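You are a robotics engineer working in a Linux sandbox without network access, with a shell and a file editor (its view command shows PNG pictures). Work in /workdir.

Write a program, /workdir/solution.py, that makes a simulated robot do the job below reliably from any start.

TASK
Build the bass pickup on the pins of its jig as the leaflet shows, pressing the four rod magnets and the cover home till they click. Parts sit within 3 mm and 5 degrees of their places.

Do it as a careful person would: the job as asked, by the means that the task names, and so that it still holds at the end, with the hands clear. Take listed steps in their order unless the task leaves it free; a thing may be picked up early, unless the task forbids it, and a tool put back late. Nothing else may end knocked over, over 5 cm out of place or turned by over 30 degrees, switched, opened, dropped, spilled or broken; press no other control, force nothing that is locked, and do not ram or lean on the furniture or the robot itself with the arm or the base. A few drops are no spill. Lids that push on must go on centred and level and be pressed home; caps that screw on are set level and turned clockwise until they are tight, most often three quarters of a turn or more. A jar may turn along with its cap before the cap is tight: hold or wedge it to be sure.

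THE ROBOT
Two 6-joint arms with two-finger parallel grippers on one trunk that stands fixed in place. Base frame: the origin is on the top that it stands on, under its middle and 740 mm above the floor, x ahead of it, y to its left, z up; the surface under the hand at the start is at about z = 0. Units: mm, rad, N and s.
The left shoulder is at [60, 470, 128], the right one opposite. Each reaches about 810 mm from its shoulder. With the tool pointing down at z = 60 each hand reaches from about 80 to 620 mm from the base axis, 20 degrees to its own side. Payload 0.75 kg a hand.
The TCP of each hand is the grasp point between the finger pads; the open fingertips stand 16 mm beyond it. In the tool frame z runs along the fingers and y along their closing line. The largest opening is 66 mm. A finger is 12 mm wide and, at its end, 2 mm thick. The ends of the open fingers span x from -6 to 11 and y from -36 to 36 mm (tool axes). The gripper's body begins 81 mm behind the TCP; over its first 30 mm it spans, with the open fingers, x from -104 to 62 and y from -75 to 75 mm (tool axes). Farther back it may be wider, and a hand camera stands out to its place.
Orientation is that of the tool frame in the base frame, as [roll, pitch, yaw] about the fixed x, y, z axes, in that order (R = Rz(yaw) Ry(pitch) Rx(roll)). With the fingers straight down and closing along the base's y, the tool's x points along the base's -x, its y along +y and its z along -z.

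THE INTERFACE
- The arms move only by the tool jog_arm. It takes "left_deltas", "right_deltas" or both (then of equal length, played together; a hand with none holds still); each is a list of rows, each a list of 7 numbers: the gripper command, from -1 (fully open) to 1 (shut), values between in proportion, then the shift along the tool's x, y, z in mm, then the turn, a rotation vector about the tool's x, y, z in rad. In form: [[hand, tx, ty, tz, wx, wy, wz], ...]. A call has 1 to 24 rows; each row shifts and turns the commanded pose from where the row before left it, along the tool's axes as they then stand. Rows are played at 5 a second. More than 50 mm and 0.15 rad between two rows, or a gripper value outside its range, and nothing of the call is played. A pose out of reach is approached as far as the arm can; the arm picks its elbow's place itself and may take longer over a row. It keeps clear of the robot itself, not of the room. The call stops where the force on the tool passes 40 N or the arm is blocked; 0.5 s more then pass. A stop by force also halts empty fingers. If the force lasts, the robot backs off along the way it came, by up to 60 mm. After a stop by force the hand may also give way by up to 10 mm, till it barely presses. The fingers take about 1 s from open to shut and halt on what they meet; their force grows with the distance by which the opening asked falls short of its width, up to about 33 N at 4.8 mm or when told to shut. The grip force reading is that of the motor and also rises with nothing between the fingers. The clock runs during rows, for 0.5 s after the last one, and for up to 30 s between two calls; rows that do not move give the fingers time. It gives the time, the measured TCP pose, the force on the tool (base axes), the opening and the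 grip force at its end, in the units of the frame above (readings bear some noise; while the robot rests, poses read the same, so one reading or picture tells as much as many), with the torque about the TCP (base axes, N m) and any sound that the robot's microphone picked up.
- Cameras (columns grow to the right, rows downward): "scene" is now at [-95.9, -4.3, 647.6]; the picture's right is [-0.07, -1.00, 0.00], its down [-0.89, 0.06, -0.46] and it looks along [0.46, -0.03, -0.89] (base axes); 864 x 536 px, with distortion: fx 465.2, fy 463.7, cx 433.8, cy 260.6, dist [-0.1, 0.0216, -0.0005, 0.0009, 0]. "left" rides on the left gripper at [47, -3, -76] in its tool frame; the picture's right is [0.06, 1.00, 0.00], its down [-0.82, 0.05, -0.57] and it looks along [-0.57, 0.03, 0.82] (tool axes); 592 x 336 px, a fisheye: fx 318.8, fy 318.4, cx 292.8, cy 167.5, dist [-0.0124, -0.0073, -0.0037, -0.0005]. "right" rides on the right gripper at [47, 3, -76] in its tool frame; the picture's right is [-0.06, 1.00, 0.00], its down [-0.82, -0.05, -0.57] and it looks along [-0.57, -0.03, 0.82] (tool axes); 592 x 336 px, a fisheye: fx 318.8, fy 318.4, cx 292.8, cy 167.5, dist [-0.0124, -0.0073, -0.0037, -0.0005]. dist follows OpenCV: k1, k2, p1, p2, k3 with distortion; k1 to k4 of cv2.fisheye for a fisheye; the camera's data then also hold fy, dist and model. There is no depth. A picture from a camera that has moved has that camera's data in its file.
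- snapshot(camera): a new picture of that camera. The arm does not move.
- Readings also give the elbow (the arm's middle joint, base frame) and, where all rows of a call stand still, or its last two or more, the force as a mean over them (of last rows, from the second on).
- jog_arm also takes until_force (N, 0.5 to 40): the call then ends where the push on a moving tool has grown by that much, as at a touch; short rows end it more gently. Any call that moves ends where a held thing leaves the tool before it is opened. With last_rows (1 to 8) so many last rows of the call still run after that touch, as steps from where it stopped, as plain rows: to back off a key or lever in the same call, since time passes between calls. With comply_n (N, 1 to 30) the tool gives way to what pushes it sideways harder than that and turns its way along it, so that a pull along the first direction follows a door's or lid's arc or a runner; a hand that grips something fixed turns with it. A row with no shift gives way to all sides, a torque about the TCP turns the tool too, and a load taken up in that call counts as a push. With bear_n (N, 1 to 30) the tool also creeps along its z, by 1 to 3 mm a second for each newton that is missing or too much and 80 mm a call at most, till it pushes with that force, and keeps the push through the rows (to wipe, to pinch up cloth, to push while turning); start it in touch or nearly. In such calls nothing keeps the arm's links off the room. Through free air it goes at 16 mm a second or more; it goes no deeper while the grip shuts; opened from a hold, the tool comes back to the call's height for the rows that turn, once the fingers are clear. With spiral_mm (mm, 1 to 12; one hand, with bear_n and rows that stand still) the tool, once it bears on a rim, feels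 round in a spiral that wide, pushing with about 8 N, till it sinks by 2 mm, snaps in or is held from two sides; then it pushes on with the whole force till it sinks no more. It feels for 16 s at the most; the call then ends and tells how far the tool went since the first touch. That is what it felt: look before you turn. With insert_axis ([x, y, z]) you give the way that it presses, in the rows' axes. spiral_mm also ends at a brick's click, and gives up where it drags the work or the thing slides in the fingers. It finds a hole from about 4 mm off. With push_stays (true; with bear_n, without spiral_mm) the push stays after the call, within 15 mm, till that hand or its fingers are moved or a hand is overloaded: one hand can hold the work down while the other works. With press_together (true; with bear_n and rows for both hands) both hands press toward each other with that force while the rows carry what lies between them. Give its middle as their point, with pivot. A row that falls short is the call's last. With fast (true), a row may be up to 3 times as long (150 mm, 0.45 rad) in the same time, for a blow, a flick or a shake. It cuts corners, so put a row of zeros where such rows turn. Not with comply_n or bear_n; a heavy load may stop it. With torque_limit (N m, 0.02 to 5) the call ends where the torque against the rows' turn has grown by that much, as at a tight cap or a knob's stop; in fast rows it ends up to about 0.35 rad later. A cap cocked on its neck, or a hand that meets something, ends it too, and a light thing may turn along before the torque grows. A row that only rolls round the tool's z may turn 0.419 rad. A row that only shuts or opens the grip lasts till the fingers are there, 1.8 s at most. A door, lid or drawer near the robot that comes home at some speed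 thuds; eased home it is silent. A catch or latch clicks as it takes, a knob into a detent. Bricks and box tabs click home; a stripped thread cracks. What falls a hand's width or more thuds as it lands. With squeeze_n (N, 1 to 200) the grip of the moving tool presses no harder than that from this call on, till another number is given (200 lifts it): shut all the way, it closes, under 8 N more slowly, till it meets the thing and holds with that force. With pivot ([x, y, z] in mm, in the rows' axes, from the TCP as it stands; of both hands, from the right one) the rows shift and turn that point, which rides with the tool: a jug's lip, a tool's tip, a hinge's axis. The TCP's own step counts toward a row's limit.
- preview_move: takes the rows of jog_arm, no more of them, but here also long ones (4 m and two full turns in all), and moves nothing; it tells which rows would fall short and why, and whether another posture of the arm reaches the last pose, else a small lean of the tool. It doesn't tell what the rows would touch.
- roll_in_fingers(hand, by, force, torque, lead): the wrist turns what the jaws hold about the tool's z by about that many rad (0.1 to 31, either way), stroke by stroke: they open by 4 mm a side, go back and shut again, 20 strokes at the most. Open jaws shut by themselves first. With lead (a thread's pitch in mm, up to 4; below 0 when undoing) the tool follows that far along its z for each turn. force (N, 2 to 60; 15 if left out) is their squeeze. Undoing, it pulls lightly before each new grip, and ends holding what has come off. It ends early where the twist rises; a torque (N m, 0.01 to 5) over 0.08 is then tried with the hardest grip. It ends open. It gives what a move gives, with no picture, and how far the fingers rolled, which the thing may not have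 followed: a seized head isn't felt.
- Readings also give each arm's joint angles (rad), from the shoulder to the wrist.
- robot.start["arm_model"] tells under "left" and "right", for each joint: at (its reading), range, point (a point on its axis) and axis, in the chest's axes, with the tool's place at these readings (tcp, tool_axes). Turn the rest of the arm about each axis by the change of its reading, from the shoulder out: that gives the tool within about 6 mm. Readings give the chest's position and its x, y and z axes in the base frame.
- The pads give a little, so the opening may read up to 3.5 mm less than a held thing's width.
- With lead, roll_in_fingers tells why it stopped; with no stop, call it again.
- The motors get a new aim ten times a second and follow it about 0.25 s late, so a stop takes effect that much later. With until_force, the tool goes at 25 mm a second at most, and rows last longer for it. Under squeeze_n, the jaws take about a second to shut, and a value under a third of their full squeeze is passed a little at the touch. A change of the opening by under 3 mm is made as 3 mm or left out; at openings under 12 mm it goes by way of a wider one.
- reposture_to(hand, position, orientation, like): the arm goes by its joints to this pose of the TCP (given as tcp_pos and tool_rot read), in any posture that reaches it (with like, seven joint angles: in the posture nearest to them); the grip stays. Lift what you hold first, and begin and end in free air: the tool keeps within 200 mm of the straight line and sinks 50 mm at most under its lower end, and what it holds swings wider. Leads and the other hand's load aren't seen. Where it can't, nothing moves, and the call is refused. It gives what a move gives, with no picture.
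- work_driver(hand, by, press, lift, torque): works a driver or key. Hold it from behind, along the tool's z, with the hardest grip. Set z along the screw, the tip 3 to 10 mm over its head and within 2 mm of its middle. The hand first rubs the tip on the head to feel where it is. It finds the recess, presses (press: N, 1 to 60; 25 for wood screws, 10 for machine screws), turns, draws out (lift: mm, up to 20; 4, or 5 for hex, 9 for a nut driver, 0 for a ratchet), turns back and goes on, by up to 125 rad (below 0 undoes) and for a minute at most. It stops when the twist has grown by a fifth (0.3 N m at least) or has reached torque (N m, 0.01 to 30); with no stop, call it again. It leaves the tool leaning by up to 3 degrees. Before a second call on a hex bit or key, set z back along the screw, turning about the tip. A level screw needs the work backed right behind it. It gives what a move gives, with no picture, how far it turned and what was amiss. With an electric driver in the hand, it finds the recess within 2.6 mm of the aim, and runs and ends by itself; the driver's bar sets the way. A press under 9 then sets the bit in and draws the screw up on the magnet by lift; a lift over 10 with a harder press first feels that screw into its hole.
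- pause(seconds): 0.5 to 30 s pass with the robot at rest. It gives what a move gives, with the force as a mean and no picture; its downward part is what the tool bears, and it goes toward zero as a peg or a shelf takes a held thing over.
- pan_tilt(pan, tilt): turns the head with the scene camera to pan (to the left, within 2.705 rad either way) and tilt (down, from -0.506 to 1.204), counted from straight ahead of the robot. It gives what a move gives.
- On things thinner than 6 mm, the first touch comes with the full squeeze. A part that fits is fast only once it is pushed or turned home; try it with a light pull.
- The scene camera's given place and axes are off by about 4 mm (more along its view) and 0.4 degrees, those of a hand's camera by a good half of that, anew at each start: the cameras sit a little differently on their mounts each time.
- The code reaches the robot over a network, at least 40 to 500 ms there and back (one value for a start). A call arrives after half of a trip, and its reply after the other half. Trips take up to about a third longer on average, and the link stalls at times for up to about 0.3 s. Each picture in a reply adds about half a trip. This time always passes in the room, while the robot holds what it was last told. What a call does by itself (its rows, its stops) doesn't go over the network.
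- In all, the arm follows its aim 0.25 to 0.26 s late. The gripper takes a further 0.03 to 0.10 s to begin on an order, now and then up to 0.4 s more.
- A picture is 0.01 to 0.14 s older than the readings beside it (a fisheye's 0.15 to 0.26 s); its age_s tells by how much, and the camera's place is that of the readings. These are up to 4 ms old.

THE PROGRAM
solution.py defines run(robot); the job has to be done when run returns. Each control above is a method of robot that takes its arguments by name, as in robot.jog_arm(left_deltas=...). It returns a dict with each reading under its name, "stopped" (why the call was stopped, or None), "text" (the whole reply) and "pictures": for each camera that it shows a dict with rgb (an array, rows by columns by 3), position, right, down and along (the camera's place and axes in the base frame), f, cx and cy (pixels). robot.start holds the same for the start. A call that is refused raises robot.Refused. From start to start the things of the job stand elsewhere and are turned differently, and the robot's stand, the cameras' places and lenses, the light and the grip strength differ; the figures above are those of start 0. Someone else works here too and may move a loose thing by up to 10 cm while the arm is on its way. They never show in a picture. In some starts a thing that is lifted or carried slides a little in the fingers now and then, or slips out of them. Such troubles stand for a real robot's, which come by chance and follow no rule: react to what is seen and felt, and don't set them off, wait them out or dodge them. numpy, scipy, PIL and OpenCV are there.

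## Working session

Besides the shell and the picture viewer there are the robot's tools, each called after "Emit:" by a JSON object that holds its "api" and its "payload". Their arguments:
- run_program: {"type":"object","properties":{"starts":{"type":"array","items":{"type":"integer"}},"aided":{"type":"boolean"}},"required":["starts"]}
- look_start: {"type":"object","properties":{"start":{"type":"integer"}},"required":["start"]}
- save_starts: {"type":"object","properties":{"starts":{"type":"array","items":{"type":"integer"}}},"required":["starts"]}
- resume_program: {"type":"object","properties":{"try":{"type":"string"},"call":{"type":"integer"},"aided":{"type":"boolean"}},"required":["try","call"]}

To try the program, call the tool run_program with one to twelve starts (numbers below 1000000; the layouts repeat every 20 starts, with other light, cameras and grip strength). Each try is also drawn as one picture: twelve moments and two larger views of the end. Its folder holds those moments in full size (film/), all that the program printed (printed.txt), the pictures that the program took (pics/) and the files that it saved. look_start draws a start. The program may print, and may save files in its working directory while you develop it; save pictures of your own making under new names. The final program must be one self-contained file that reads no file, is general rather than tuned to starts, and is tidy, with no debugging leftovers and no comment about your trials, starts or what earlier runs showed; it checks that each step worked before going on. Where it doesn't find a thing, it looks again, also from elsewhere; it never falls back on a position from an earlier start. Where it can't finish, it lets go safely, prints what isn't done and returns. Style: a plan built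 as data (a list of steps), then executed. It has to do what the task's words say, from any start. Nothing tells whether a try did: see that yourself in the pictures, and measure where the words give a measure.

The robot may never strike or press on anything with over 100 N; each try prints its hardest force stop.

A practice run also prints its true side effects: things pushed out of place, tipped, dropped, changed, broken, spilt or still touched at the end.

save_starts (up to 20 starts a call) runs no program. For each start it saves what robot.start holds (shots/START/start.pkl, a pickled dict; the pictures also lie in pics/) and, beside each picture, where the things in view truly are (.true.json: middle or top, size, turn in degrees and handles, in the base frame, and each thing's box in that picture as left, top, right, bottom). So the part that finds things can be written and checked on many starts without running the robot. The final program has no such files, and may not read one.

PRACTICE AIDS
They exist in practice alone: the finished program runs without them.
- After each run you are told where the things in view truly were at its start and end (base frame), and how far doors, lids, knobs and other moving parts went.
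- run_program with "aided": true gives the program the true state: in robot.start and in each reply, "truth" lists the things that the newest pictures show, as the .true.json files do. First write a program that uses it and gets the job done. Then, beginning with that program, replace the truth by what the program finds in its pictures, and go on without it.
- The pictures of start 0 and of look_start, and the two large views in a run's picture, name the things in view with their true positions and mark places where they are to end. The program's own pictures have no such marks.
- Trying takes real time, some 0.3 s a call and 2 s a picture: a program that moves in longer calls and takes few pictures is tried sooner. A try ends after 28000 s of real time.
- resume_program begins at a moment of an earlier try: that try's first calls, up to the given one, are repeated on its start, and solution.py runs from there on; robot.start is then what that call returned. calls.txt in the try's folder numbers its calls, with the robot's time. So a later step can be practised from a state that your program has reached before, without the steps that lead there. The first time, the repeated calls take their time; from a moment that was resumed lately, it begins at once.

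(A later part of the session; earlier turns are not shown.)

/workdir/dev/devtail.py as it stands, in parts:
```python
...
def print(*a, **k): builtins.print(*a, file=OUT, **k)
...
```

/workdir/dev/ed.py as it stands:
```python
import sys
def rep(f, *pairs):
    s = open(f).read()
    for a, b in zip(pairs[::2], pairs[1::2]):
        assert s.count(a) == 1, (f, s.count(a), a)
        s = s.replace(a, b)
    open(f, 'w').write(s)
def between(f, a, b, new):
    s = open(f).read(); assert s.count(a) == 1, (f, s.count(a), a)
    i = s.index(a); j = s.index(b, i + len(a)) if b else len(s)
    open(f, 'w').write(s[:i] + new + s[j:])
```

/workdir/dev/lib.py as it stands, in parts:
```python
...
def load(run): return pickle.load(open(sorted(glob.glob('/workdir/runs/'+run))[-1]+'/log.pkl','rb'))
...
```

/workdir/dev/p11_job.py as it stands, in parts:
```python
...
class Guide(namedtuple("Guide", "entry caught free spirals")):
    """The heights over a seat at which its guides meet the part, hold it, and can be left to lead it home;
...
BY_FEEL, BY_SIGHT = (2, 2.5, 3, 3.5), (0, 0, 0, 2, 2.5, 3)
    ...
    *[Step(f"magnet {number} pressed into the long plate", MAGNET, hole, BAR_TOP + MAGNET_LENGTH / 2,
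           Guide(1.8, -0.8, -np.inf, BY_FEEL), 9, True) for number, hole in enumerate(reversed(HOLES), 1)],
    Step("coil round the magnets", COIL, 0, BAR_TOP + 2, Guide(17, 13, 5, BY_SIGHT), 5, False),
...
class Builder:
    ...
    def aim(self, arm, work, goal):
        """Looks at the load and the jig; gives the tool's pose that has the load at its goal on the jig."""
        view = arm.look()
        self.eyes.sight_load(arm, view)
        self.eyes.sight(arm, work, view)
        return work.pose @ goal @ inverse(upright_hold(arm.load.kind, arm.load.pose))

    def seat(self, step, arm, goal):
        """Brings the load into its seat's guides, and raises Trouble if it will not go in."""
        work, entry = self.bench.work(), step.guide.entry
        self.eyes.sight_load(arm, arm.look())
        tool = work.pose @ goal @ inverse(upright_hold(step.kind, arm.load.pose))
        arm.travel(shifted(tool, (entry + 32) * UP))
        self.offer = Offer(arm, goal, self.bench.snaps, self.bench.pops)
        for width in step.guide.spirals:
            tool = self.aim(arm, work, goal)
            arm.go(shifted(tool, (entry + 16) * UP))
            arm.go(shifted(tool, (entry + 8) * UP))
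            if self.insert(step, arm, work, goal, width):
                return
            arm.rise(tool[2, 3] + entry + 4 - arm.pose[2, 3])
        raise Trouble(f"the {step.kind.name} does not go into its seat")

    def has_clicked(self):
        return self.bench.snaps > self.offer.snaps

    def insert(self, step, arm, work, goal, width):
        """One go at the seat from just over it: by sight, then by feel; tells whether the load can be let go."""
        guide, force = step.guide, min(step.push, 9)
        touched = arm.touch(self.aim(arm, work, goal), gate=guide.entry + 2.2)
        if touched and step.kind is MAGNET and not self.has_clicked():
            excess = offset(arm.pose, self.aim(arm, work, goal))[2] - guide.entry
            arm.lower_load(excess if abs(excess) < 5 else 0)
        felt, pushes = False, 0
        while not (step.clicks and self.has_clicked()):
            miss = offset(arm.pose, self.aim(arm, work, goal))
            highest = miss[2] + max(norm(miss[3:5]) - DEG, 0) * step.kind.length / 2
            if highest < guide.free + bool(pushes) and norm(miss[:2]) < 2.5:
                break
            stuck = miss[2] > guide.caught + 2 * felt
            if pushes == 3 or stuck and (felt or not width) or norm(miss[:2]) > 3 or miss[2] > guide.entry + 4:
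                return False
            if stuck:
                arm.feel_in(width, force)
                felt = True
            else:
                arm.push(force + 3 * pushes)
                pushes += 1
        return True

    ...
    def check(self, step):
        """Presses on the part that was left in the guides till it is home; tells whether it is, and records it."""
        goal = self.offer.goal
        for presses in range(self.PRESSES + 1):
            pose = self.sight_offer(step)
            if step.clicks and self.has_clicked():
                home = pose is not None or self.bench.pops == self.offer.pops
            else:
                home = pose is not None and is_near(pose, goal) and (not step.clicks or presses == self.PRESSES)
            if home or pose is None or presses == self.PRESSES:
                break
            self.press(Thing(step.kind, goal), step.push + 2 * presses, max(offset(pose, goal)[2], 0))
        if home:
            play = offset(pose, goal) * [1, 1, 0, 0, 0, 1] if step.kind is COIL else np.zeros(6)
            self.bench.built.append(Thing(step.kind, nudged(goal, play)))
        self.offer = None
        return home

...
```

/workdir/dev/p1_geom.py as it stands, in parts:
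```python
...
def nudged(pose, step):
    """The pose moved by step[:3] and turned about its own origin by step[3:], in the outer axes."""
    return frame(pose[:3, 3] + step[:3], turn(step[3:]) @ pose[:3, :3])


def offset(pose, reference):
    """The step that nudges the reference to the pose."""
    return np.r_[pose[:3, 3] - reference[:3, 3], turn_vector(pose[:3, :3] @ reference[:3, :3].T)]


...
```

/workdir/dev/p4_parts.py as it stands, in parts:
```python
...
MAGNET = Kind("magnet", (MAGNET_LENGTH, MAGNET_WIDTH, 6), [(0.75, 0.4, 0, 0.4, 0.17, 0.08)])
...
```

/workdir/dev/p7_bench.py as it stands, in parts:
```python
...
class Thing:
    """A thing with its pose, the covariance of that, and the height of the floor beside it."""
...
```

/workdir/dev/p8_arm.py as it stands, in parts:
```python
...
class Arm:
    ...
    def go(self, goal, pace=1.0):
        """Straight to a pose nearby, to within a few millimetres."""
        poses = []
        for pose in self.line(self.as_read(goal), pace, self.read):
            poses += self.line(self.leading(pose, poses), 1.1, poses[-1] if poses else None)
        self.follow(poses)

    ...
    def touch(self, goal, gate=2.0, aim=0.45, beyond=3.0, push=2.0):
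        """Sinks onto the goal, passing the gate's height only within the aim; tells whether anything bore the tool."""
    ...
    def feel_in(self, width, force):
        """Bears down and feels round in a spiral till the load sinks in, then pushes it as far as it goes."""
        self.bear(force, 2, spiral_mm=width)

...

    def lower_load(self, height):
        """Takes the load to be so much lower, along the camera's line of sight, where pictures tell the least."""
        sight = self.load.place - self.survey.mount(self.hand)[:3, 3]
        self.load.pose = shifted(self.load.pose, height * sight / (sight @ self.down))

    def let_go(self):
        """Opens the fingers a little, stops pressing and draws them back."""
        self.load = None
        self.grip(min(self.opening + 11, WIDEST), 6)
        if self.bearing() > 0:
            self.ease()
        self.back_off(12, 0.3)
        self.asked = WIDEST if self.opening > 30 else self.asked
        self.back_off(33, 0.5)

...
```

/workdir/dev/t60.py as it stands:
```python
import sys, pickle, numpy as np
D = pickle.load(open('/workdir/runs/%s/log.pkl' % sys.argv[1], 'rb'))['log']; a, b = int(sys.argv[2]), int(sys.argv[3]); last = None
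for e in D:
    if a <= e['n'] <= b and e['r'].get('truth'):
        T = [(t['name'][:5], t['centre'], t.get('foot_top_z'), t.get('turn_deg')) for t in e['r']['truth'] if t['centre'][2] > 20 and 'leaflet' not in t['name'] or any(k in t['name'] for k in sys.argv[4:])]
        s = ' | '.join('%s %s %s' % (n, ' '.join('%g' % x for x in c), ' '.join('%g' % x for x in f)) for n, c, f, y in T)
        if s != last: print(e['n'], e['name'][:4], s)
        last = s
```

```bash
cd /workdir/dev; cat > t61.py <<'EOF'
import sys, glob, re, pickle, numpy as np
# magnet insertions with a rise or push: truth of magnet foot and plate top after each action
for d in sorted(sum([glob.glob('/workdir/runs/%s*' % a) for a in sys.argv[1:]], [])):
    try: L = open(d + '/out.txt').read().split('\n'); D = {e['n']: e for e in pickle.load(open(d + '/log.pkl', 'rb'))['log']}
    except: continue
    cur = None; seqs = []
    for i, l in enumerate(L):
        m = re.match(r'#\d+ (SEAT|STAGE) (.*?) (left|right) h\d+ l(-?\d+)', l)
        if m: cur = m.groups(); seqs.append([])
        if not cur or cur[1] != 'magnet' or cur[0] != 'SEAT': continue
        if 'snap' in l and l.startswith('    #'): seqs[-1].append('SNAP')
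        if l.startswith('  PRESS'): seqs[-1].append('PRESS')
        if l.startswith('  a #'):
            n = int(l.split()[1][1:]); v = np.array(re.findall(r'-?\d+\.\d*', l)[:6], float)
            T = [t for t in D[n]['r'].get('truth', []) if t['name'] == 'rod magnet' and t['centre'][2] > 20]
            P = [t for t in D[n]['r'].get('truth', []) if t['name'].startswith('long')]
            if not T or not P: continue
            t = max(T, key=lambda t: t['centre'][2]); z = (t['centre'][2] + sum(t['foot_top_z'])) / 3 - 39.5
            k = 'T' if L[i-1].startswith('  t True') and 'F[' in L[i-1] else 'S' if 'touch' in L[i-1] else 'P' if L[i-1].startswith('  p ') else 'R' if L[i-1].startswith('  t ') and 'F[' not in L[i-1] else ''
            if k: seqs[-1].append('%s%.1f/%.1f%s' % (k, z, v[2], '' if P[0]['foot_top_z'][1] <= 32 else '^%d' % P[0]['foot_top_z'][1]))
    for s in seqs:
        if sum(x[0] in 'SPR' and x != 'SNAP' for x in s) > 0: print(d[-12:], *s[:16])
EOF
python3 t61.py 028 029 030 032 034 037 038 | cut -c1-200
```

```text
028_start102 SNAP S0.2/0.1
028_start118 SNAP S0.2/0.0^33
028_start118 SNAP S0.2/-0.2^33
030_start104 S19.2/18.1 S18.8/18.1 S11.5/10.5 SNAP
030_start104 S19.5/18.5 S19.2/18.9 S19.2/18.2 S15.2/13.9
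030_start104 S19.2/18.3 S19.2/18.4
032_start108 T4.8/4.5 S5.8/5.5 R4.8/4.6 T1.8/1.4 SNAP
032_start109 T2.2/1.2 P2.2/0.9 P2.2/0.8 P1.8/0.7 R2.5/0.9 T2.2/1.1 P2.2/0.8 P2.2/0.8 P2.2/0.9 R2.5/1.1^33 T2.2/1.0 P2.2/0.9 P2.2/0.8 P2.2/0.7 R2.5/1.2^33 T2.2/1.0
032_start109 T3.2/3.5 S2.8/3.3 R3.2/3.5 T3.2/3.6 S2.8/3.2 R3.2/3.9 T3.2/3.6 S2.5/3.2 P2.5/3.2 R3.8/4.4 T3.2/3.7 S2.8/3.1^33
032_start113 T1.2/-0.0 P1.2/-0.2 P1.2/-0.2 P1.2/-0.3 R10.2/9.7 T1.2/0.9 P1.2/0.8 P1.2/0.8 P1.2/0.8 R6.5/6.0 T1.2/1.0 P1.2/0.9 P1.2/0.8 P1.2/0.8 R5.5/5.4 T1.2/0.9
032_start114 T2.2/4.2 S1.5/-1.0 R9.5/7.3 T2.5/-0.3 P2.5/-0.6 P2.5/-2.3 R9.2/4.5 SNAP
037_start121 T2.2/-1.2 R5.8/0.8 T2.5/-2.4 P2.5/-2.3 P4.2/-0.9 R12.2/7.1 T2.5/-2.6 P2.5/-2.4 P3.5/-2.0 R11.5/6.3 T2.5/-2.3 P2.5/-2.6 P2.8/-2.0
038_start145 T0.2/1.8 S0.2/-0.0^33 P0.2/-0.2 P0.2/-0.5 P0.2/-1.9 T0.2/-2.0^33 R7.8/8.9 SNAP PRESS PRESS PRESS PRESS PRESS PRESS PRESS PRESS
038_start149 T1.8/1.5 S0.2/-1.5^33 P0.2/-1.7 P0.2/-2.2^33 P0.2/-3.0 SNAP PRESS PRESS PRESS PRESS PRESS PRESS PRESS PRESS
038_start150 T0.8/1.6 S0.2/0.4 P0.2/0.5^33 P0.2/0.3^33 P0.2/-0.8^33 R9.5/8.6^45 T2.5/1.1^41 S2.5/2.3^42 R7.5/7.3^48 T2.5/1.9^42 S0.2/-1.2^33 R8.8/7.2^43 T8.5/6.8^43
038_start150 T-0.2/1.2 S0.8/2.1 R5.2/6.5 T0.2/1.5 S0.5/2.0 R5.8/7.2 T0.2/1.5 S0.2/1.7 R4.8/6.5 T0.2/1.6 S1.5/3.2
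038_start150 T-0.2/-0.6 S0.2/2.0 R8.5/10.5 T0.2/1.9 S0.5/2.0 R5.5/6.8 T-0.2/1.5 S0.2/2.3 R5.8/7.9 T0.2/1.8 S0.8/2.7
038_start150 T-0.2/0.1 S0.5/1.4 P0.5/1.6 R8.8/9.8 T0.2/1.1 S0.5/1.7 R5.5/6.8 T-0.2/1.2 S0.2/2.0 R5.5/7.6 T0.2/2.0 S1.2/3.0
038_start150 S0.2/1.8 R8.2/10.0 T0.2/1.8 S0.2/1.7 R6.2/7.8 T0.2/1.6 S0.2/1.7 R5.8/7.0 T0.2/1.7 S0.2/1.3 P0.2/1.3
038_start150 T-0.2/0.6 S0.2/1.1 P0.2/1.2 P0.2/1.0 R8.5/8.9 T-0.2/0.4 S0.2/1.5 R8.8/10.1 T-0.2/1.3 S0.5/2.0 R5.8/7.2 T0.2/1.5 S0.2/1.6
038_start150 T-0.2/-0.3 S0.2/1.6 R7.5/9.2 T0.2/1.7 S0.2/1.7 R5.5/6.9 T0.2/1.5 S0.2/2.0 R2.5/4.2 T0.2/1.7 S0.2/1.7
038_start150 T-0.2/-0.1 S0.2/1.0 R8.8/9.6 T-0.2/0.9 S0.2/1.3 R6.5/7.7 T0.2/1.3 S0.2/1.2 R5.5/6.2 T-0.2/0.9 S0.2/1.7
038_start150 T-0.2/0.5 S0.2/0.9 P0.2/1.1 R7.8/8.7 T-0.2/0.9 S0.2/1.5 R8.5/10.2 T0.2/1.4 S0.2/1.4 P0.2/1.4 R4.8/6.0 T-0.2/0.5 S0.2/1.6
```

```bash
cd /workdir/dev; grep -n "pop" /workdir/runs/038_start145/out.txt; awk 'NR>=62 && NR<=140' /workdir/runs/038_start145/out.txt | grep -v "^  s " | cut -c1-150
```

```text
103:    #402  {'heard': 'pop'}
  c [ 0.1 -0.1  0.1 -0.  -0.1 -0. ]
done: magnet 3 pressed into the long plate
#268 STAGE magnet right h23 l0 r0.0 a0 g14 e0 cost 2.0 at [ 454. -244.    5.]
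  t True 15 [-1.4  0.1  0.8 -0.2  0.2 -0.2] F[-11.2  -6.3   5.8]
  g 8.1 [ 5.5  0.  10.7]
  t True 6 [-0.4 -0.2 -0.3  0.2  0.   0.5] F[-1.3 -1.5  7.8]
#314 SEAT magnet right h150 l-40 r0.0 a-6 g14 e0 cost 0.9 at [ 320. -180.    5.]
  t True 16 [ 0.7 -1.3 -0.7  0.  -0.6 -0. ] F[8.6 2.5 8.6]
  g 8.1 [ 0.3  0.  17.5]
  a #344 [ 0.7  0.8 33.   0.2  0.3 -0.4] m0.56 slid [-0.1 -0.1 -0.   0.1] jig m0.69 [-0.1 -0.   0.2]
  a #347 [ 0.4 -0.4  9.6 -0.2 -0.   0.1] m0.50 slid [ 0.  -0.1  0.   0. ] jig m0.66 [-0.3  0.3  0.4]
  t True 7 [-0.1  0.2  1.8 -0.2  0.1  0. ] F[-1.3 -4.2  5.7]
  a #355 [ 0.   0.4  1.8 -0.2  0.2 -0. ] m0.52 slid [-0. -0.  0.  0.] jig m0.64 [-0.5  0.3  0.4]
  a #356 [ 0.3  0.2  1.4 -0.1  0.2 -0. ] m0.45 slid [ 0. -0.  0.  0.] jig m0.60 [-0.5  0.5  0.8]
    #357  {' first touch': [-0.1, 0.2, -1.4]}
  a #359 [ 0.3 -0.1 -0.  -0.2  0.9 -0.6] m0.53 slid [ 0.  -0.1  0.   0. ] jig m0.62 [-0.5  0.2  0.5]
  p 9 F[ 1.4 -1.4  2.2]
  a #362 [-0.3  0.1 -0.2 -0.1  1.6 -0.9] m0.52 slid [ 0. -0. -0. -0.] jig m0.64 [-0.3  0.4  0.7]
  p 12 F[-1.4 -1.4  1.8]
  a #365 [-0.5 -0.  -0.5  0.1  2.  -1.3] m0.57 slid [ 0. -0.  0. -0.] jig m0.66 [-0.2  0.4  0.7]
  p 15 F[-0.6 -0.2  1.7]
  a #368 [-1.4 -0.1 -1.9  0.3  2.3 -1.2] m0.53 slid [-0.1 -0.  -0.1  0.1] jig m0.66 [-0.1  0.3  0.7]
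  t False 3 [ 0.5 -0.6 -1.  -0.9 -1.6  0.4]
  t False 3 [ 0.1 -0.8 -2.8 -0.8 -1.3  0.3]
  t True 1 [ 0.3  0.3 -1.1 -1.9 -1.9  0.2]
  a #376 [-1.   0.1  6.  -1.7  0.5 -1. ] m0.51 slid [-0.1 -0.  -0.1  0.1] jig m0.34 [-0.1  0.3  0.7]
  a #379 [-0.1 -0.1  9.2  0.1  0.1 -0.1] m0.52 slid [-0. -0. -0.  0.] jig m0.28 [-0.1  0.3  0.7]
  t True 17 [-0.6 -0.1 -2.1 -0.4  0.2  0.4] F[-8.6 -7.6  5.7]
  a #397 [-0.8 -0.1 -2.  -0.3  0.2  0.3] m0.51 slid [-0.1  0.  -0.   0. ] jig m0.65 [-0.   0.   0.5]
  a #398 [ 0.9  0.   1.8 -0.3  0.2  0.3] m0.49 slid [-0. -0.  0. -0.] jig m0.64 [-0.  -0.   0.5]
    #399  {' first touch': [-2.4, -0.1, -0.6]}
  a #401 [-0.3 -1.   1.8  0.7  0.9 -2.3] m0.50 slid [ 0.1  0.   0.  -0.1] jig m0.40 [-0.  -0.   0.5]
    #402  {'heard': 'pop'}
  t True 2 [ 0.3 -0.4 -0.3 -0.9 -0.7  0.2]
  t True 1 [ 0.3 -0.4 -0.9 -0.7 -0.5  0.2]
  t False 3 [-0.1 -0.  -1.8 -0.  -0.2  0.5]
  a #408 [-0.1 -0.6  8.9  0.6  0.7 -1.7] m0.58 slid [-0. -0.  0. -0.] jig m0.54 [-0.4 -0.   0.6]
  a #411 [ 0.7 -1.7  9.   0.1 -0.2  0.2] m0.54 slid [-0.   0.1  0.  -0.1] jig m0.56 [-0.5 -0.3  0.5]
    #418  {'heard': 'snap'}
  t True 7 [-0.4  0.3  1.7  0.   0.1  0.2] F[-0.3 -2.5  7.3]
  c [ 0.1 -0.1  0.1 -0.  -0.  -0. ]
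  PRESS magnet 12
  t True 10 [-0.3  0.7 -0.7  0.3  0.5 -0. ] F[2.9 8.6 8.3]
  p 12 F[-0.5 -1.1  0.7]
  PRESS magnet 12
  t True 8 [-0.1 -0.7 -1.  -0.7  0.5  0.2] F[ 1.8 -5.3 10.4]
  p 12 F[-1.5  6.2 -0.9]
  PRESS magnet 12
  t True 10 [-0.2 -0.3 -0.7 -0.9  0.6 -0.3] F[ 2.5 -6.4  6.1]
  p 12 F[-0.1  0.5  0. ]
  PRESS magnet 12
  t True 9 [-0.1 -0.7 -0.9 -0.9  0.3 -0. ] F[ 1.5 -5.   9.4]
  p 12 F[ 1.8 -4.3  2.2]
  PRESS magnet 17
  t True 7 [ 0.2 -0.2 -0.6  0.8 -0.2 -0.1] F[0.8 5.3 6.8]
  p 17 F[-2.6 -9.1 -1.1]
  PRESS magnet 17
  t True 8 [-0.  -0.6 -1.  -1.   0.   0.3] F[ 0.4 -2.9  7.4]
  p 17 F[-2.5  8.  -1.5]
  PRESS magnet 17
  t True 9 [-0.5 -1.2 -0.9 -0.7  0.4  0.1] F[ 3.6 -7.6  7.1]
  p 17 F[-1.3  4.7 -1.1]
  PRESS magnet 17
  t True 11 [-0.6 -1.2 -0.8 -0.1 -0.   0.1] F[ 1.4 -3.5 12.9]
  p 17 F[-3.2  7.2 -2.2]
a part was pressed again and again, but its click was not heard
done: magnet 4 pressed into the long plate
#590 SEAT coil right h93 l0 r0.0 a0 g14 e0 cost 0.5 at [ 247. -131.   -0.]
```

```bash
cd /workdir/dev; grep -n "pop" /workdir/runs/038_start149/out.txt; awk '/SEAT magnet/{n++} n>=3' /workdir/runs/038_start149/out.txt | grep -v "^  s " | cut -c1-130 | head -48
```

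```text
104:    #424  {'heard': 'pop'}
146:    #681  {'heard': 'pop'}
#262 SEAT magnet right h150 l-40 r0.0 a-6 g14 e0 cost 0.8 at [ 380. -210.    5.]
  t True 10 [-0.1 -0.3 -0.9 -0.3 -0.3 -0.3] F[ 4.5 -0.4  5.9]
  g 7.9 [ 1.1  0.  17. ]
  a #286 [ 0.1  0.3 34.  -0.3  0.3  0.1] m0.59 slid [-0.  -0.  -0.   0.3] jig m0.74 [-0.4 -1.2 -0.4]
  a #289 [ 0.1  0.4 11.1  0.2  0.1 -0.2] m0.55 slid [-0.  -0.  -0.   0.1] jig m0.69 [-0.5 -1.  -0.2]
  t True 9 [ 0.1  0.5  2.7 -0.1 -0.  -0.1] F[-3.7 -4.8  5.3]
  a #299 [ 0.1  0.5  2.6  0.1 -0.  -0.1] m0.50 slid [0.  0.  0.  0.1] jig m0.68 [-0.5 -0.9 -0.1]
  a #300 [-0.2  0.4  1.8  0.1  0.  -0.2] m0.48 slid [ 0.  0. -0.  0.] jig m0.70 [-0.5 -0.9 -0. ]
    #301 it sank {' first touch': [-0.2, 0.0, -0.8], 'heard': 'snap'}
  c [-0.  -0.2 -0.1  0.1  0.1  0. ]
done: magnet 3 pressed into the long plate
#316 STAGE magnet right h0 l0 r0.0 a0 g14 e0 cost 2.1 at [186. -76.   5.]
  t True 10 [ 0.4  1.1 -2.7  0.5  0.4  0.3] F[ -4.5 -11.    6.6]
  g 7.9 [ 4.  -0.  13.2]
  t True 2 [ 2.9 -0.4 -0.1  0.3  0.1  0.5] F[-1.3 -2.   8.6]
#352 SEAT magnet right h120 l-40 r0.0 a-6 g14 e0 cost 0.8 at [290. -90.   5.]
  t True 7 [-1.  -0.  -1.2 -0.2 -0.2  0.4] F[ 3.  -0.8  5.5]
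  g 7.9 [ 1.7  0.  17.7]
  a #373 [-1.2 -0.  31.6 -0.   0.1  0. ] m0.57 slid [-0.  -0.1 -0.   0.1] jig m0.70 [-0.5 -0.8 -0. ]
  a #376 [-0.1 -0.9  8.5 -0.2 -0.1  0. ] m0.53 slid [-0. -0. -0.  0.] jig m0.68 [-0.5 -1.1 -0.1]
  t True 12 [-0.6  0.3  1.6  0.1  0.6 -0.4] F[ 1.3 -2.4  8.2]
  a #389 [-0.5 -0.   1.5  0.2  0.6 -0.4] m0.45 slid [-0. -0. -0.  0.] jig m0.63 [-0.2 -1.1 -0. ]
  a #390 [-0.1  0.2  1.6  0.2  0.7 -0.5] m0.49 slid [-0.   0.1 -0.   0.1] jig m0.64 [-0.4 -0.9  0.4]
    #391  {' first touch': [-0.1, 0.9, -2.1]}
  a #393 [-0.5 -0.1 -1.5  0.4  0.7 -1.8] m0.49 slid [ 0.  -0.1 -0.   0.1] jig m0.63 [-0.4 -1.3 -0.1]
  p 9 F[-2.9  0.3  1.4]
  a #396 [-1.  -0.1 -1.7  0.8  1.2 -1.7] m0.51 slid [-0. -0. -0.  0.] jig m0.62 [-0.2 -1.2 -0.1]
  p 12 F[-1.3 -3.   3.1]
  a #399 [-1.4 -0.2 -2.2  0.5  1.7 -2.2] m0.46 slid [-0.1 -0.  -0.   0.1] jig m0.62 [-0.3 -1.3 -0.1]
  p 15 F[-1.9 -3.1  2.8]
  a #402 [-2.2 -0.2 -3.   0.4  1.8 -1.9] m0.42 slid [-0.1 -0.  -0.   0.1] jig m0.62 [-0.4 -1.2  0.1]
  t False 3 [ 0.1 -0.2 -2.4 -0.4 -1.4 -0.2]
  t False 3 [ 0.2 -0.2 -3.3 -1.  -2.  -0.1]
  t False 3 [ 0.2 -0.1 -0.2 -0.6 -1.5  0.1]
  t True 1 [ 0.2 -0.1 -0.8 -0.5 -1.5  0.1]
  a #413 [-1.8 -0.5  8.2 -0.1  0.4 -1.8] m0.45 slid [-0.1 -0.1 -0.1  0.1] jig m0.34 [-0.4 -1.2  0.1]
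  a #416 [ 0.9  0.2 10.6 -0.2  0.2 -0.1] m0.47 slid [-0.1 -0.1 -0.1  0.1] jig m0.34 [-0.4 -1.2  0.1]
    #424  {'heard': 'pop'}
    #438  {'heard': 'snap'}
  t False 22 [-0.9 -0.4 -3.2 -0.3  0.3 -0. ] F[-6.9 -3.   4. ]
  c [-0.2 -0.3 -0.1 -0.   0.  -0. ]
  PRESS magnet 12
  t True 8 [ 0.  -0.3 -1.  -0.5 -0.5  0.1] F[1.9 3.  4.8]
  p 12 F[-3.7 -4.9 -1.4]
  PRESS magnet 12
  t True 15 [ 0.2  0.1 -1.6 -1.2 -1.   0.1] F[-1.2 -2.1  5. ]
  p 12 F[-5.9 -7.7 -1.4]
  PRESS magnet 12
```

```bash
cd /workdir/dev; cat > t62.py <<'EOF'
import sys, glob, re, pickle, numpy as np
# for each magnet insertion: sequence of truth z and Fz in the last calls before the snap
for d in sorted(sum([glob.glob('/workdir/runs/%s*' % a) for a in sys.argv[1:]], [])):
    try: D = pickle.load(open(d + '/log.pkl', 'rb'))['log']
    except: continue
    J = [e for e in D if e['name'] == 'jog_arm']
    for i, e in enumerate(J):
        if 'snap' in str(e['r'].get('heard')) and e['tag'] == 'seat':
            hand = 'left' if 'left_deltas' in e['kw'] else 'right'; s = []
            for f in J[i - 5:i + 1]:
                T = [t for t in f['r'].get('truth', []) if t['name'] == 'rod magnet' and t['centre'][2] > 20]
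                if not T: continue
                tcp = np.array(f['r'][hand + '_tcp_pos']); t = max(T, key=lambda t: t['centre'][2] + sum(t['foot_top_z']))
                s.append('%.1f/%.1f/%.0f%s' % ((t['centre'][2] + sum(t['foot_top_z'])) / 3 - 39.67, tcp[2] - e['r'][hand + '_tcp_pos'][2], f['r'].get(hand + '_mean force', f['r'][hand + '_ft_force'])[2], 'B' if 'bear_n' in f['kw'] else ''))
            print(d[-7:], e['n'], *s)
EOF
python3 t62.py 038_start14[0-4] 
```

```text
tart140 145 3.3/3.6/2 1.7/2.0/1 1.7/1.9/1 1.0/1.5/3 1.0/1.3/2 -0.0/0.0/4
tart140 198 3.0/3.0/2 2.3/2.6/-1 1.0/0.7/2 1.0/1.1/1 2.0/1.8/1 -0.0/0.0/5
tart140 288 3.0/3.2/3 1.7/1.9/2 1.7/1.9/2 1.0/1.1/3 1.0/1.1/0 -0.0/0.0/5
tart140 382 3.3/3.2/2 3.7/3.8/0 3.0/2.7/1 2.7/2.6/1 2.0/2.1/1 -0.0/0.0/2
tart141 130 1.7/2.1/2 1.7/2.0/1 1.0/1.4/2 1.0/1.4/0 0.7/0.8/5 -0.0/0.0/6
tart141 180 2.3/2.9/3 2.0/2.4/2 1.0/1.4/3 1.0/1.3/3 1.0/1.0/5 -0.0/0.0/7
tart141 229 1.7/2.3/3 1.7/1.9/-0 1.0/1.6/-0 1.0/1.2/3 1.0/1.3/0 -0.0/0.0/4
tart141 324 2.0/2.2/5 1.7/1.9/3 1.0/1.1/0 1.0/1.1/3 1.0/0.8/5 -0.0/0.0/6
tart142 140 3.7/2.9/1 3.0/2.3/-0 2.7/1.9/2 2.0/1.4/-0 1.0/0.4/2 0.3/0.0/-1
tart142 198 2.7/3.9/-1 2.7/3.5/2 1.3/2.7/-1 1.0/2.6/-1 2.0/2.5/6 -0.0/0.0/9B
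tart142 251 1.7/2.1/3 1.0/1.6/1 1.0/1.6/2 1.0/1.7/2 1.0/1.1/5 0.3/0.0/9B
tart142 298 2.0/2.6/-1 1.7/2.1/4 1.7/2.1/-1 1.7/2.1/2 1.3/1.6/6 -0.0/0.0/10B
tart143 130 3.0/2.9/2 1.3/1.1/1 1.3/1.3/2 1.0/0.9/3 1.0/1.1/3 -0.0/0.0/6
tart143 179 2.3/2.4/3 2.0/2.1/3 1.3/1.7/3 1.0/1.2/4 1.0/1.0/5 -0.0/0.0/6
tart143 226 3.3/3.2/2 2.3/2.2/2 2.3/2.0/1 1.7/1.3/2 1.0/0.9/4 -0.0/0.0/5
tart143 327 3.7/3.9/-1 3.7/3.8/-2 2.0/2.0/3 1.7/1.5/4 1.3/1.5/6 -0.0/0.0/10B
tart144 126 3.0/3.2/0 3.0/3.3/-1 2.0/2.1/2 1.0/1.3/-0 1.0/1.4/-1 -0.0/0.0/3
tart144 178 3.0/3.2/2 2.0/2.2/2 1.0/1.3/-0 1.0/1.3/-1 1.0/1.3/-1 -0.0/0.0/3
tart144 282 0.7/3.1/1 0.7/3.0/3 1.0/3.1/4 1.0/2.7/5 1.0/2.7/6 -0.0/0.0/10B
tart144 369 3.7/4.4/-2 1.0/1.1/4 1.0/1.6/2 1.0/1.4/5 1.0/1.3/6 -0.0/0.0/9B
```

```bash
cd /workdir/dev; python3 - <<'EOF'
import pickle, glob
from collections import Counter
C=Counter()
for d in sorted(glob.glob('/workdir/runs/03[0-9]_*')):
    try: D = pickle.load(open(d+'/log.pkl','rb'))['log']
    except: continue
    for e in D:
        t=e['r'].get('text','')
        if 'heard' in t or 'heard' in e['r']: C[e['name'], 'heard' in e['r'], str(e['r'].get('heard'))]+=1
print(C)
for run, ns in (('150',range(131,137)),('145',range(353,358)),('149',range(387,393))):
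    D = pickle.load(open('/workdir/runs/038_start%s/log.pkl'%run,'rb'))['log']
    for e in D:
        if e['n'] in ns:
            T = [t for t in e['r'].get('truth', []) if t['name'] == 'rod magnet' and t['centre'][2] > 20]
            print(run, e['n'], e['name'], e['r'].get('time'), [(t['centre'][2], t['foot_top_z']) for t in T][-4:], e['r'].get('right_tcp_pos'), e['r'].get('right_mean force', e['r'].get('right_ft_force')))
            if run=='150' and e['n']==133: print(e['r']['text'][:600], list(e['r']))
EOF
```

```text
Counter({('jog_arm', True, 'snap'): 259, ('jog_arm', True, 'pop'): 10, ('jog_arm', True, 'pop, pop'): 3, ('jog_arm', True, 'pop, snap'): 2, ('jog_arm', True, 'pop, pop, pop, snap, pop'): 1, ('jog_arm', True, 'pop, pop, pop, pop'): 1, ('jog_arm', True, 'pop, pop, pop'): 1})
150 131 jog_arm 196.8 [(41.0, [31.0, 50.0])] [280.9, 48.9, 53.1] [-6.17, -9.21, 4.2]
150 132 jog_arm 198.0 [(41.0, [31.0, 50.0])] [280.8, 49.1, 52.7] [-2.82, -5.63, 9.03]
150 133 snapshot None [(40.0, [31.0, 50.0])] None None
taken ['stopped', 'text', 'taken', 'truth']
150 134 snapshot None [(40.0, [30.0, 50.0])] None None
150 135 jog_arm 215.8 [(40.0, [30.0, 49.0])] [279.7, 47.9, 50.3] [-0.16, -2.22, 10.69]
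150 136 jog_arm 216.8 [(40.0, [30.0, 49.0])] [279.7, 47.8, 50.4] [1.6, -0.2, 1.6]
145 353 jog_arm 491.9 [(40.0, [30.0, 49.0]), (40.0, [30.0, 49.0]), (41.0, [31.0, 50.0]), (40.0, [30.0, 49.0])] [229.7, -8.7, 56.3] [-0.18, -2.02, 4.63]
145 354 jog_arm 493.1 [(40.0, [30.0, 49.0]), (40.0, [30.0, 49.0]), (40.0, [31.0, 50.0]), (40.0, [30.0, 49.0])] [229.7, -8.6, 56.1] [-1.32, -4.17, 5.72]
145 355 snapshot None [(40.0, [30.0, 49.0]), (40.0, [30.0, 49.0]), (40.0, [31.0, 50.0]), (40.0, [30.0, 49.0])] None None
145 356 snapshot None [(40.0, [30.0, 49.0]), (40.0, [30.0, 49.0]), (40.0, [30.0, 49.0]), (40.0, [30.0, 49.0])] None None
145 357 jog_arm 511.2 [(40.0, [30.0, 49.0]), (40.0, [30.0, 49.0]), (40.0, [30.0, 49.0]), (40.0, [30.0, 49.0])] [229.7, -8.8, 54.0] [-0.95, -6.13, 10.73]
149 387 jog_arm 570.8 [(40.0, [30.0, 49.0]), (40.0, [30.0, 49.0]), (40.0, [30.0, 49.0]), (42.0, [32.0, 51.0])] [372.0, -110.2, 55.0] [-3.68, -1.79, -1.68]
149 388 jog_arm 572.0 [(40.0, [30.0, 49.0]), (40.0, [30.0, 49.0]), (40.0, [30.0, 49.0]), (41.0, [32.0, 51.0])] [371.9, -109.4, 54.4] [1.32, -2.42, 8.24]
149 389 snapshot None [(40.0, [30.0, 49.0]), (40.0, [30.0, 49.0]), (40.0, [30.0, 49.0]), (41.0, [32.0, 51.0])] None None
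149 390 snapshot None [(40.0, [30.0, 49.0]), (40.0, [30.0, 49.0]), (40.0, [30.0, 49.0]), (40.0, [30.0, 49.0])] None None
149 391 jog_arm 590.6 [(40.0, [30.0, 49.0]), (40.0, [30.0, 49.0]), (40.0, [30.0, 49.0]), (40.0, [30.0, 49.0])] [371.6, -108.6, 50.8] [-2.47, -2.64, 11.03]
149 392 jog_arm 591.6 [(40.0, [30.0, 49.0]), (40.0, [30.0, 49.0]), (40.0, [30.0, 49.0]), (40.0, [30.0, 49.0])] [371.5, -109.2, 50.9] [-1.4, -2.3, 2.1]
```

```bash
cd /workdir/dev; python3 t57.py 038_start14 038_start151 | cut -c1-150; python3 t57.py 037 034| tail -2
```

```text
038_start141 1.5 1.9
038_start142 -2.1 -2.1 -1.7 -0.3
038_start144 -2.1 -2.1 -2.0 0.2
038_start145 -1.2 -1.1 2.2 2.0 -1.1 -1.5
038_start146 -3.4 -3.2 -3.3 0.3
038_start146 -2.6 -2.6
038_start147 2.0 1.4
038_start148 -2.9 -2.9 -2.7 0.1
038_start149 -1.8 -1.6 -1.4
038_start149 -0.1 0.0 0.3 3.0 2.6
038_start151 2.0 2.3
44 [-3.2 -2.5 -1.1 -0.3  0.3  1.4  2.3]
touch true [1.2 1.2 1.2 1.8 1.8 2.2 2.2] est [0.5 0.8 1.4 2.2 3.2 4.9 5.5]
81 [-2.9 -1.9 -1.1 -0.7  0.1  2.4  3.2]
touch true [1.2 1.2 1.2 1.8 2.2 2.5 2.5] est [-1.2 -0.6  1.6  2.2  3.   3.7  4.2]
```

```bash
cd /workdir/dev; cat > /tmp/e2.py <<'EOF'
from ed import *
between('p8_arm.py', '''
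    def lower_load(self, height):''', '''
    def let_go(self):''', '')
rep('p11_job.py',
'''        touched = arm.touch(self.aim(arm, work, goal), gate=guide.entry + 2.2)
        if touched and step.kind is MAGNET and not self.has_clicked():
            excess = offset(arm.pose, self.aim(arm, work, goal))[2] - guide.entry
            arm.lower_load(excess if abs(excess) < 5 else 0)
        felt, pushes = False, 0
        while not (step.clicks and self.has_clicked()):
''', '''        arm.touch(self.aim(arm, work, goal), gate=guide.entry + 2.2)
        felt, pushes = False, 0
        while not (step.clicks and self.has_clicked()):
''',
'''            if self.insert(step, arm, work, goal, width):
''', '''            if (self.plug if step.kind is MAGNET else self.insert)(step, arm, work, goal, width):
''',
'''    def insert(self, step, arm, work, goal, width):
''', '''    def plug(self, step, arm, work, goal, width):
        """One go at a magnet's hole, by feel; tells whether the magnet came down to the plate and can be let go.

        A click between two calls is not heard, so no picture is taken while the hand bears down;
        and a magnet is never drawn back from its hole, as the plate would come along if it is fast."""
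        tool = self.aim(arm, work, goal)
        for wider in (0, 1.5):
            if not self.has_clicked():
                arm.touch(tool, gate=step.guide.entry + 2.2)
            if offset(arm.pose, tool)[2] > step.guide.entry + 6:
                return self.has_clicked()
            if not self.has_clicked():
                arm.feel_in(width + wider, step.push)
        return True

    def insert(self, step, arm, work, goal, width):
''',
'''Guide(1.8, -0.8, -np.inf, BY_FEEL)''', '''Guide(2, 0, 0, (2, 2, 2))''',
'''            self.bench.built.append(Thing(step.kind, nudged(goal, play)))
''', '''            self.bench.built.append(Thing(step.kind, nudged(goal, play)))
            self.unheard += step.clicks and not self.has_clicked()
''')
EOF
PYTHONPATH=. python3 /tmp/e2.py; awk '/SEAT short/{n++} n>=1' /workdir/runs/038_start149/out.txt | grep -v "^  s \|^  t [TF][a-z]* [0-9] [^F]*$" | cut -c1-130 | head -40; python3 ins.py 038 short 2000 | sed 's/| t [TF] [0-9] \[[^]]*\] | t [TF] [0-9] \[[^]]*\] | t/|| t/g' | cut -c1-300
```

```text
#694 SEAT short plate left h75 l-20 r0.0 a0 g14 e0 cost 1.3 at [356. 133.  16.]
  g 24.9 [ 7.2 -0.  12.9]
  a #713 [-0.5 -1.3 35.5 -0.1  0.7  0.2] m0.86 slid [0.1 0.  0.  0.1] jig m0.88 [-0.2  0.2  0.1]
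  a #716 [ 0.1 -1.5 13.5 -0.3  0.3 -0.4] m0.87 slid [-0.  0. -0.  0.] jig m0.92 [-0.1  0.2  0.2]
  t True 14 [ 0.3  0.8  4.2 -0.4  0.7 -0.3] F[ 10.1 -13.4   6.7]
  a #731 [ 0.3  0.9  4.2 -0.3  0.6 -0.3] m0.81 slid [-0.   0.   0.1 -0. ] jig m0.66 [-0.1  0.1  0.2]
  c [-0.3  0.3  0.9  0.  -1.4 -0.3]
done: short plate onto the magnets
#742 SEAT cover right h58 l0 r0.0 a0 g14 e0 cost 0.2 at [ 443. -234.    0.]
  g 30.8 [ 2.8  0.  19.9]
  a #760 [-0.5  0.5 42.8 -0.1 -0.1 -0.2] m0.84 slid [-0.1  0.1  1.3 -0.2] jig m0.97 [-0.8  0.1 -0.1]
  a #763 [ 0.9  0.3 19.4  0.1 -0.1 -0.2] m0.86 slid [-0.   0.  -0.   0.1] jig m0.96 [-0.9  0.2 -0.1]
  t True 10 [-1.8  0.9 11.8  0.5  0.6 -0.5] F[6.6 9.7 8. ]
  a #774 [-1.5  1.  11.9  0.5 -0.6 -0.5] m0.85 slid [-0.1  0.  -0.1 -1.2] jig m0.94 [-1.   0.3 -0.1]
  a #780 [-1.8 -0.  17.6  0.1 -1.4 -0.6] m0.86 slid [-0.  -0.  -0.  -0.3] jig m0.94 [-0.7  0.3 -0.1]
  a #783 [-1.6 -0.2 21.3  0.   0.2  0.2] m0.86 slid [-0.   0.   0.  -0.1] jig m0.96 [-0.7  0.2 -0. ]
  t True 13 [-0.8  0.2 11.7 -0.4 -0.3  0.6] F[4.  4.1 7.7]
  a #797 [-0.8  0.4 11.8 -0.4 -0.9  0.5] m0.85 slid [-0.1 -0.  -0.1 -0.5] jig m0.96 [-0.9  0.2 -0.1]
  a #801 [-0.7  0.4 17.  -0.7 -1.4  0.5] m0.85 slid [-0.   0.  -0.  -0.2] jig m0.98 [-0.9  0.1  0. ]
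  a #804 [-0.9 -0.2 20.8 -0.   0.1  0.2] m0.85 slid [-0.  0.  0. -0.] jig m0.96 [-1.   0.1  0. ]
  t True 17 [-1.8  0.9 11.5 -0.3 -0.2  0.3] F[6.3 8.7 8.2]
  a #822 [-1.6  0.7 11.7 -0.3 -1.   0.3] m0.83 slid [-0.1 -0.  -0.1 -0.8] jig m0.95 [-0.8  0.1 -0.1]
  a #829 [-1.6  0.4 16.5 -0.6 -1.6  0.3] m0.84 slid [-0.  -0.  -0.  -0.3] jig m0.96 [-0.9  0.   0.1]
  a #832 [-0.5  1.6 23.6  0.2  0.3  0.1] m0.82 slid [-0.  0. -0.  0.] jig m0.97 [-0.9 -0.   0.1]
  t True 20 [ 0.4  0.4  1.3 -0.  -0.2 -0. ] F[ 0.1 -0.9  5.3]
  a #853 [ 0.3  0.2  1.3 -0.  -0.2  0.1] m0.80 slid [0. 0. 0. 0.] jig m0.96 [-0.7 -0.   0.1]
  c [-0.3 -0.3  1.1  0.5  0.6  0.2]
  PRESS cover 28
  t True 7 [-0.  -0.3 -3.1 -0.3  0.3  0.2] F[4.9 7.4 7.8]
    #872  {'heard': 'snap'}
  p 28 F[-1.9 -1.   2.4]
  c [-0.3 -0.2  0.1  0.1 -1.4 -0. ]
done: cover pressed on
140 ll20 | t T 9 [-0.8 -0.7 3.7 -0.2 -0.1 0.3]
141 ll10 | t T 12 [-0.8 -0.5 4. -0.2 0.2 -0.3]
142 ll0 | t T 11 [-0. -0. 6.4 -0.5 0.3 -0.1] || t T 11 [-0.1 0.8 5.8 -0.1 0.3 -0.6]
143 ll-10 | t T 6 [0.7 0.4 4.9 -0.2 0.3 0.2]
144 ll0 | t T 14 [0.4 0.4 2.2 0.1 0.9 0. ]
145 ll0 | t T 10 [0.5 0.2 4.1 -0.2 0.8 0.1]
146 ll0 | t T 16 [-1.1 -0.3 1.3 -0. -0.1 0.1]
147 ll0 | t T 8 [0. 0.1 4.6 0.3 -0.6 -0.5]
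148 ll0 || t T 1 [0.2 0.1 0.8 -0. 0.1 -0. ] | t T 5 [0.2 0.2 5.6 0.1 -0.5 0.4]
149 ll-20 | t T 14 [0.3 0.8 4.2 -0.4 0.7 -0.3]
151 ll0 | t T 10 [-0.3 -0.7 3.3 0.3 -0.3 0.1]
```

```bash
cd /workdir/dev; awk '/SEAT coil/{n++} n>=1' /workdir/runs/038_start149/out.txt | grep -v "^  s \|^  t [TF][a-z]* [0-9] [^F]*$" | cut -c1-130 | head -24; python3 t60.py 038_start149 660 693 | cut -c1-230 | tail -12
```

```text
#628 SEAT coil right h142 l0 r0.0 a0 g14 e0 cost 0.2 at [ 278. -163.    0.]
  g 24.0 [ 3.3 -0.  19.5]
  l #647 m0.79 slid [-0.3 -0.1  2.8 -0.8]
  a #647 [ 0.2  0.1 46.7 -0.  -0.8  0. ] m0.79 slid [-0.3 -0.1  2.8 -0.8] jig m0.97 [-0.7  0.  -0.1]
  a #650 [ 0.9 -0.4 22.6  0.1 -0.1 -0.1] m0.79 slid [ 0.1 -0.   0.  -0.2] jig m0.94 [-0.7  0.3 -0.4]
    #681  {'heard': 'pop'}
    #682  {'heard': 'snap'}
  t True 32 [-0.4  1.3 -0.2 -0.2 -0.8 -0.2] F[ 1.4 -1.8 13.8]
  a #683 [-1.3  1.2 -0.3  0.1 -0.4 -0.2] m0.78 slid [0.  0.1 0.  0.7] jig m0.66 [-0.7 -0.4 -0.3]
  c [ 1.3 -1.1  0.4  0.2 -0.6  0. ]
done: coil round the magnets
#694 SEAT short plate left h75 l-20 r0.0 a0 g14 e0 cost 1.3 at [356. 133.  16.]
  g 24.9 [ 7.2 -0.  12.9]
  a #713 [-0.5 -1.3 35.5 -0.1  0.7  0.2] m0.86 slid [0.1 0.  0.  0.1] jig m0.88 [-0.2  0.2  0.1]
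  a #716 [ 0.1 -1.5 13.5 -0.3  0.3 -0.4] m0.87 slid [-0.  0. -0.  0.] jig m0.92 [-0.1  0.2  0.2]
  t True 14 [ 0.3  0.8  4.2 -0.4  0.7 -0.3] F[ 10.1 -13.4   6.7]
  a #731 [ 0.3  0.9  4.2 -0.3  0.6 -0.3] m0.81 slid [-0.   0.   0.1 -0. ] jig m0.66 [-0.1  0.1  0.2]
  c [-0.3  0.3  0.9  0.  -1.4 -0.3]
done: short plate onto the magnets
#742 SEAT cover right h58 l0 r0.0 a0 g14 e0 cost 0.2 at [ 443. -234.    0.]
  g 30.8 [ 2.8  0.  19.9]
  a #760 [-0.5  0.5 42.8 -0.1 -0.1 -0.2] m0.84 slid [-0.1  0.1  1.3 -0.2] jig m0.97 [-0.8  0.1 -0.1]
  a #763 [ 0.9  0.3 19.4  0.1 -0.1 -0.2] m0.86 slid [-0.   0.  -0.   0.1] jig m0.96 [-0.9  0.2 -0.1]
  t True 10 [-1.8  0.9 11.8  0.5  0.6 -0.5] F[6.6 9.7 8. ]
669 jog_ long  370 -70 31 30 32 | coppe 370 -68 44 38 51 | rod m 370 -41 40 30 49 | rod m 370 -79 40 30 49 | rod m 370 -60 40 30 49 | rod m 370 -98 40 30 49
670 jog_ long  370 -70 31 30 33 | coppe 371 -68 44 38 50 | rod m 370 -41 40 30 49 | rod m 370 -79 40 30 49 | rod m 370 -60 40 30 49 | rod m 370 -98 40 30 49
671 jog_ long  370 -70 31 30 32 | coppe 371 -68 43 37 50 | rod m 370 -41 40 30 49 | rod m 370 -79 40 30 49 | rod m 370 -60 40 30 49 | rod m 370 -98 40 30 49
672 jog_ long  370 -70 31 30 32 | coppe 371 -69 41 35 48 | rod m 370 -41 40 30 49 | rod m 370 -79 40 30 49 | rod m 370 -60 40 30 49 | rod m 370 -98 40 30 49
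673 jog_ long  370 -70 31 30 32 | coppe 370 -69 41 34 47 | rod m 370 -41 40 30 49 | rod m 370 -79 40 30 49 | rod m 370 -60 40 30 49 | rod m 370 -98 40 30 49
675 jog_ long  370 -70 31 30 32 | coppe 370 -68 40 33 47 | rod m 370 -41 40 30 49 | rod m 370 -79 40 30 49 | rod m 370 -60 40 30 49 | rod m 370 -98 40 30 49
676 jog_ long  370 -70 31 30 32 | coppe 370 -69 38 32 44 | rod m 370 -41 40 30 49 | rod m 370 -79 40 30 49 | rod m 370 -60 40 30 49 | rod m 370 -98 40 30 49
678 jog_ long  370 -70 31 30 32 | coppe 370 -68 38 32 44 | rod m 370 -41 40 30 49 | rod m 370 -79 40 30 49 | rod m 370 -60 40 30 49 | rod m 370 -98 40 30 49
679 jog_ long  370 -70 31 30 32 | coppe 371 -68 38 32 44 | rod m 370 -41 40 30 49 | rod m 370 -79 40 30 49 | rod m 370 -60 40 30 49 | rod m 370 -98 40 30 49
681 jog_ long  370 -69 31 30 32 | coppe 371 -68 38 32 44 | rod m 370 -41 40 30 49 | rod m 370 -79 40 30 49 | rod m 370 -60 40 30 49 | rod m 371 -97 40 30 49
682 jog_ long  371 -69 31 30 32 | coppe 372 -68 38 32 43 | rod m 370 -41 40 30 49 | rod m 371 -79 40 30 49 | rod m 371 -60 40 30 49 | rod m 371 -98 40 30 49
684 jog_ long  370 -70 31 30 32 | coppe 371 -69 38 32 43 | rod m 370 -41 40 30 49 | rod m 370 -79 40 30 49 | rod m 370 -60 40 30 49 | rod m 370 -98 40 30 49
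```

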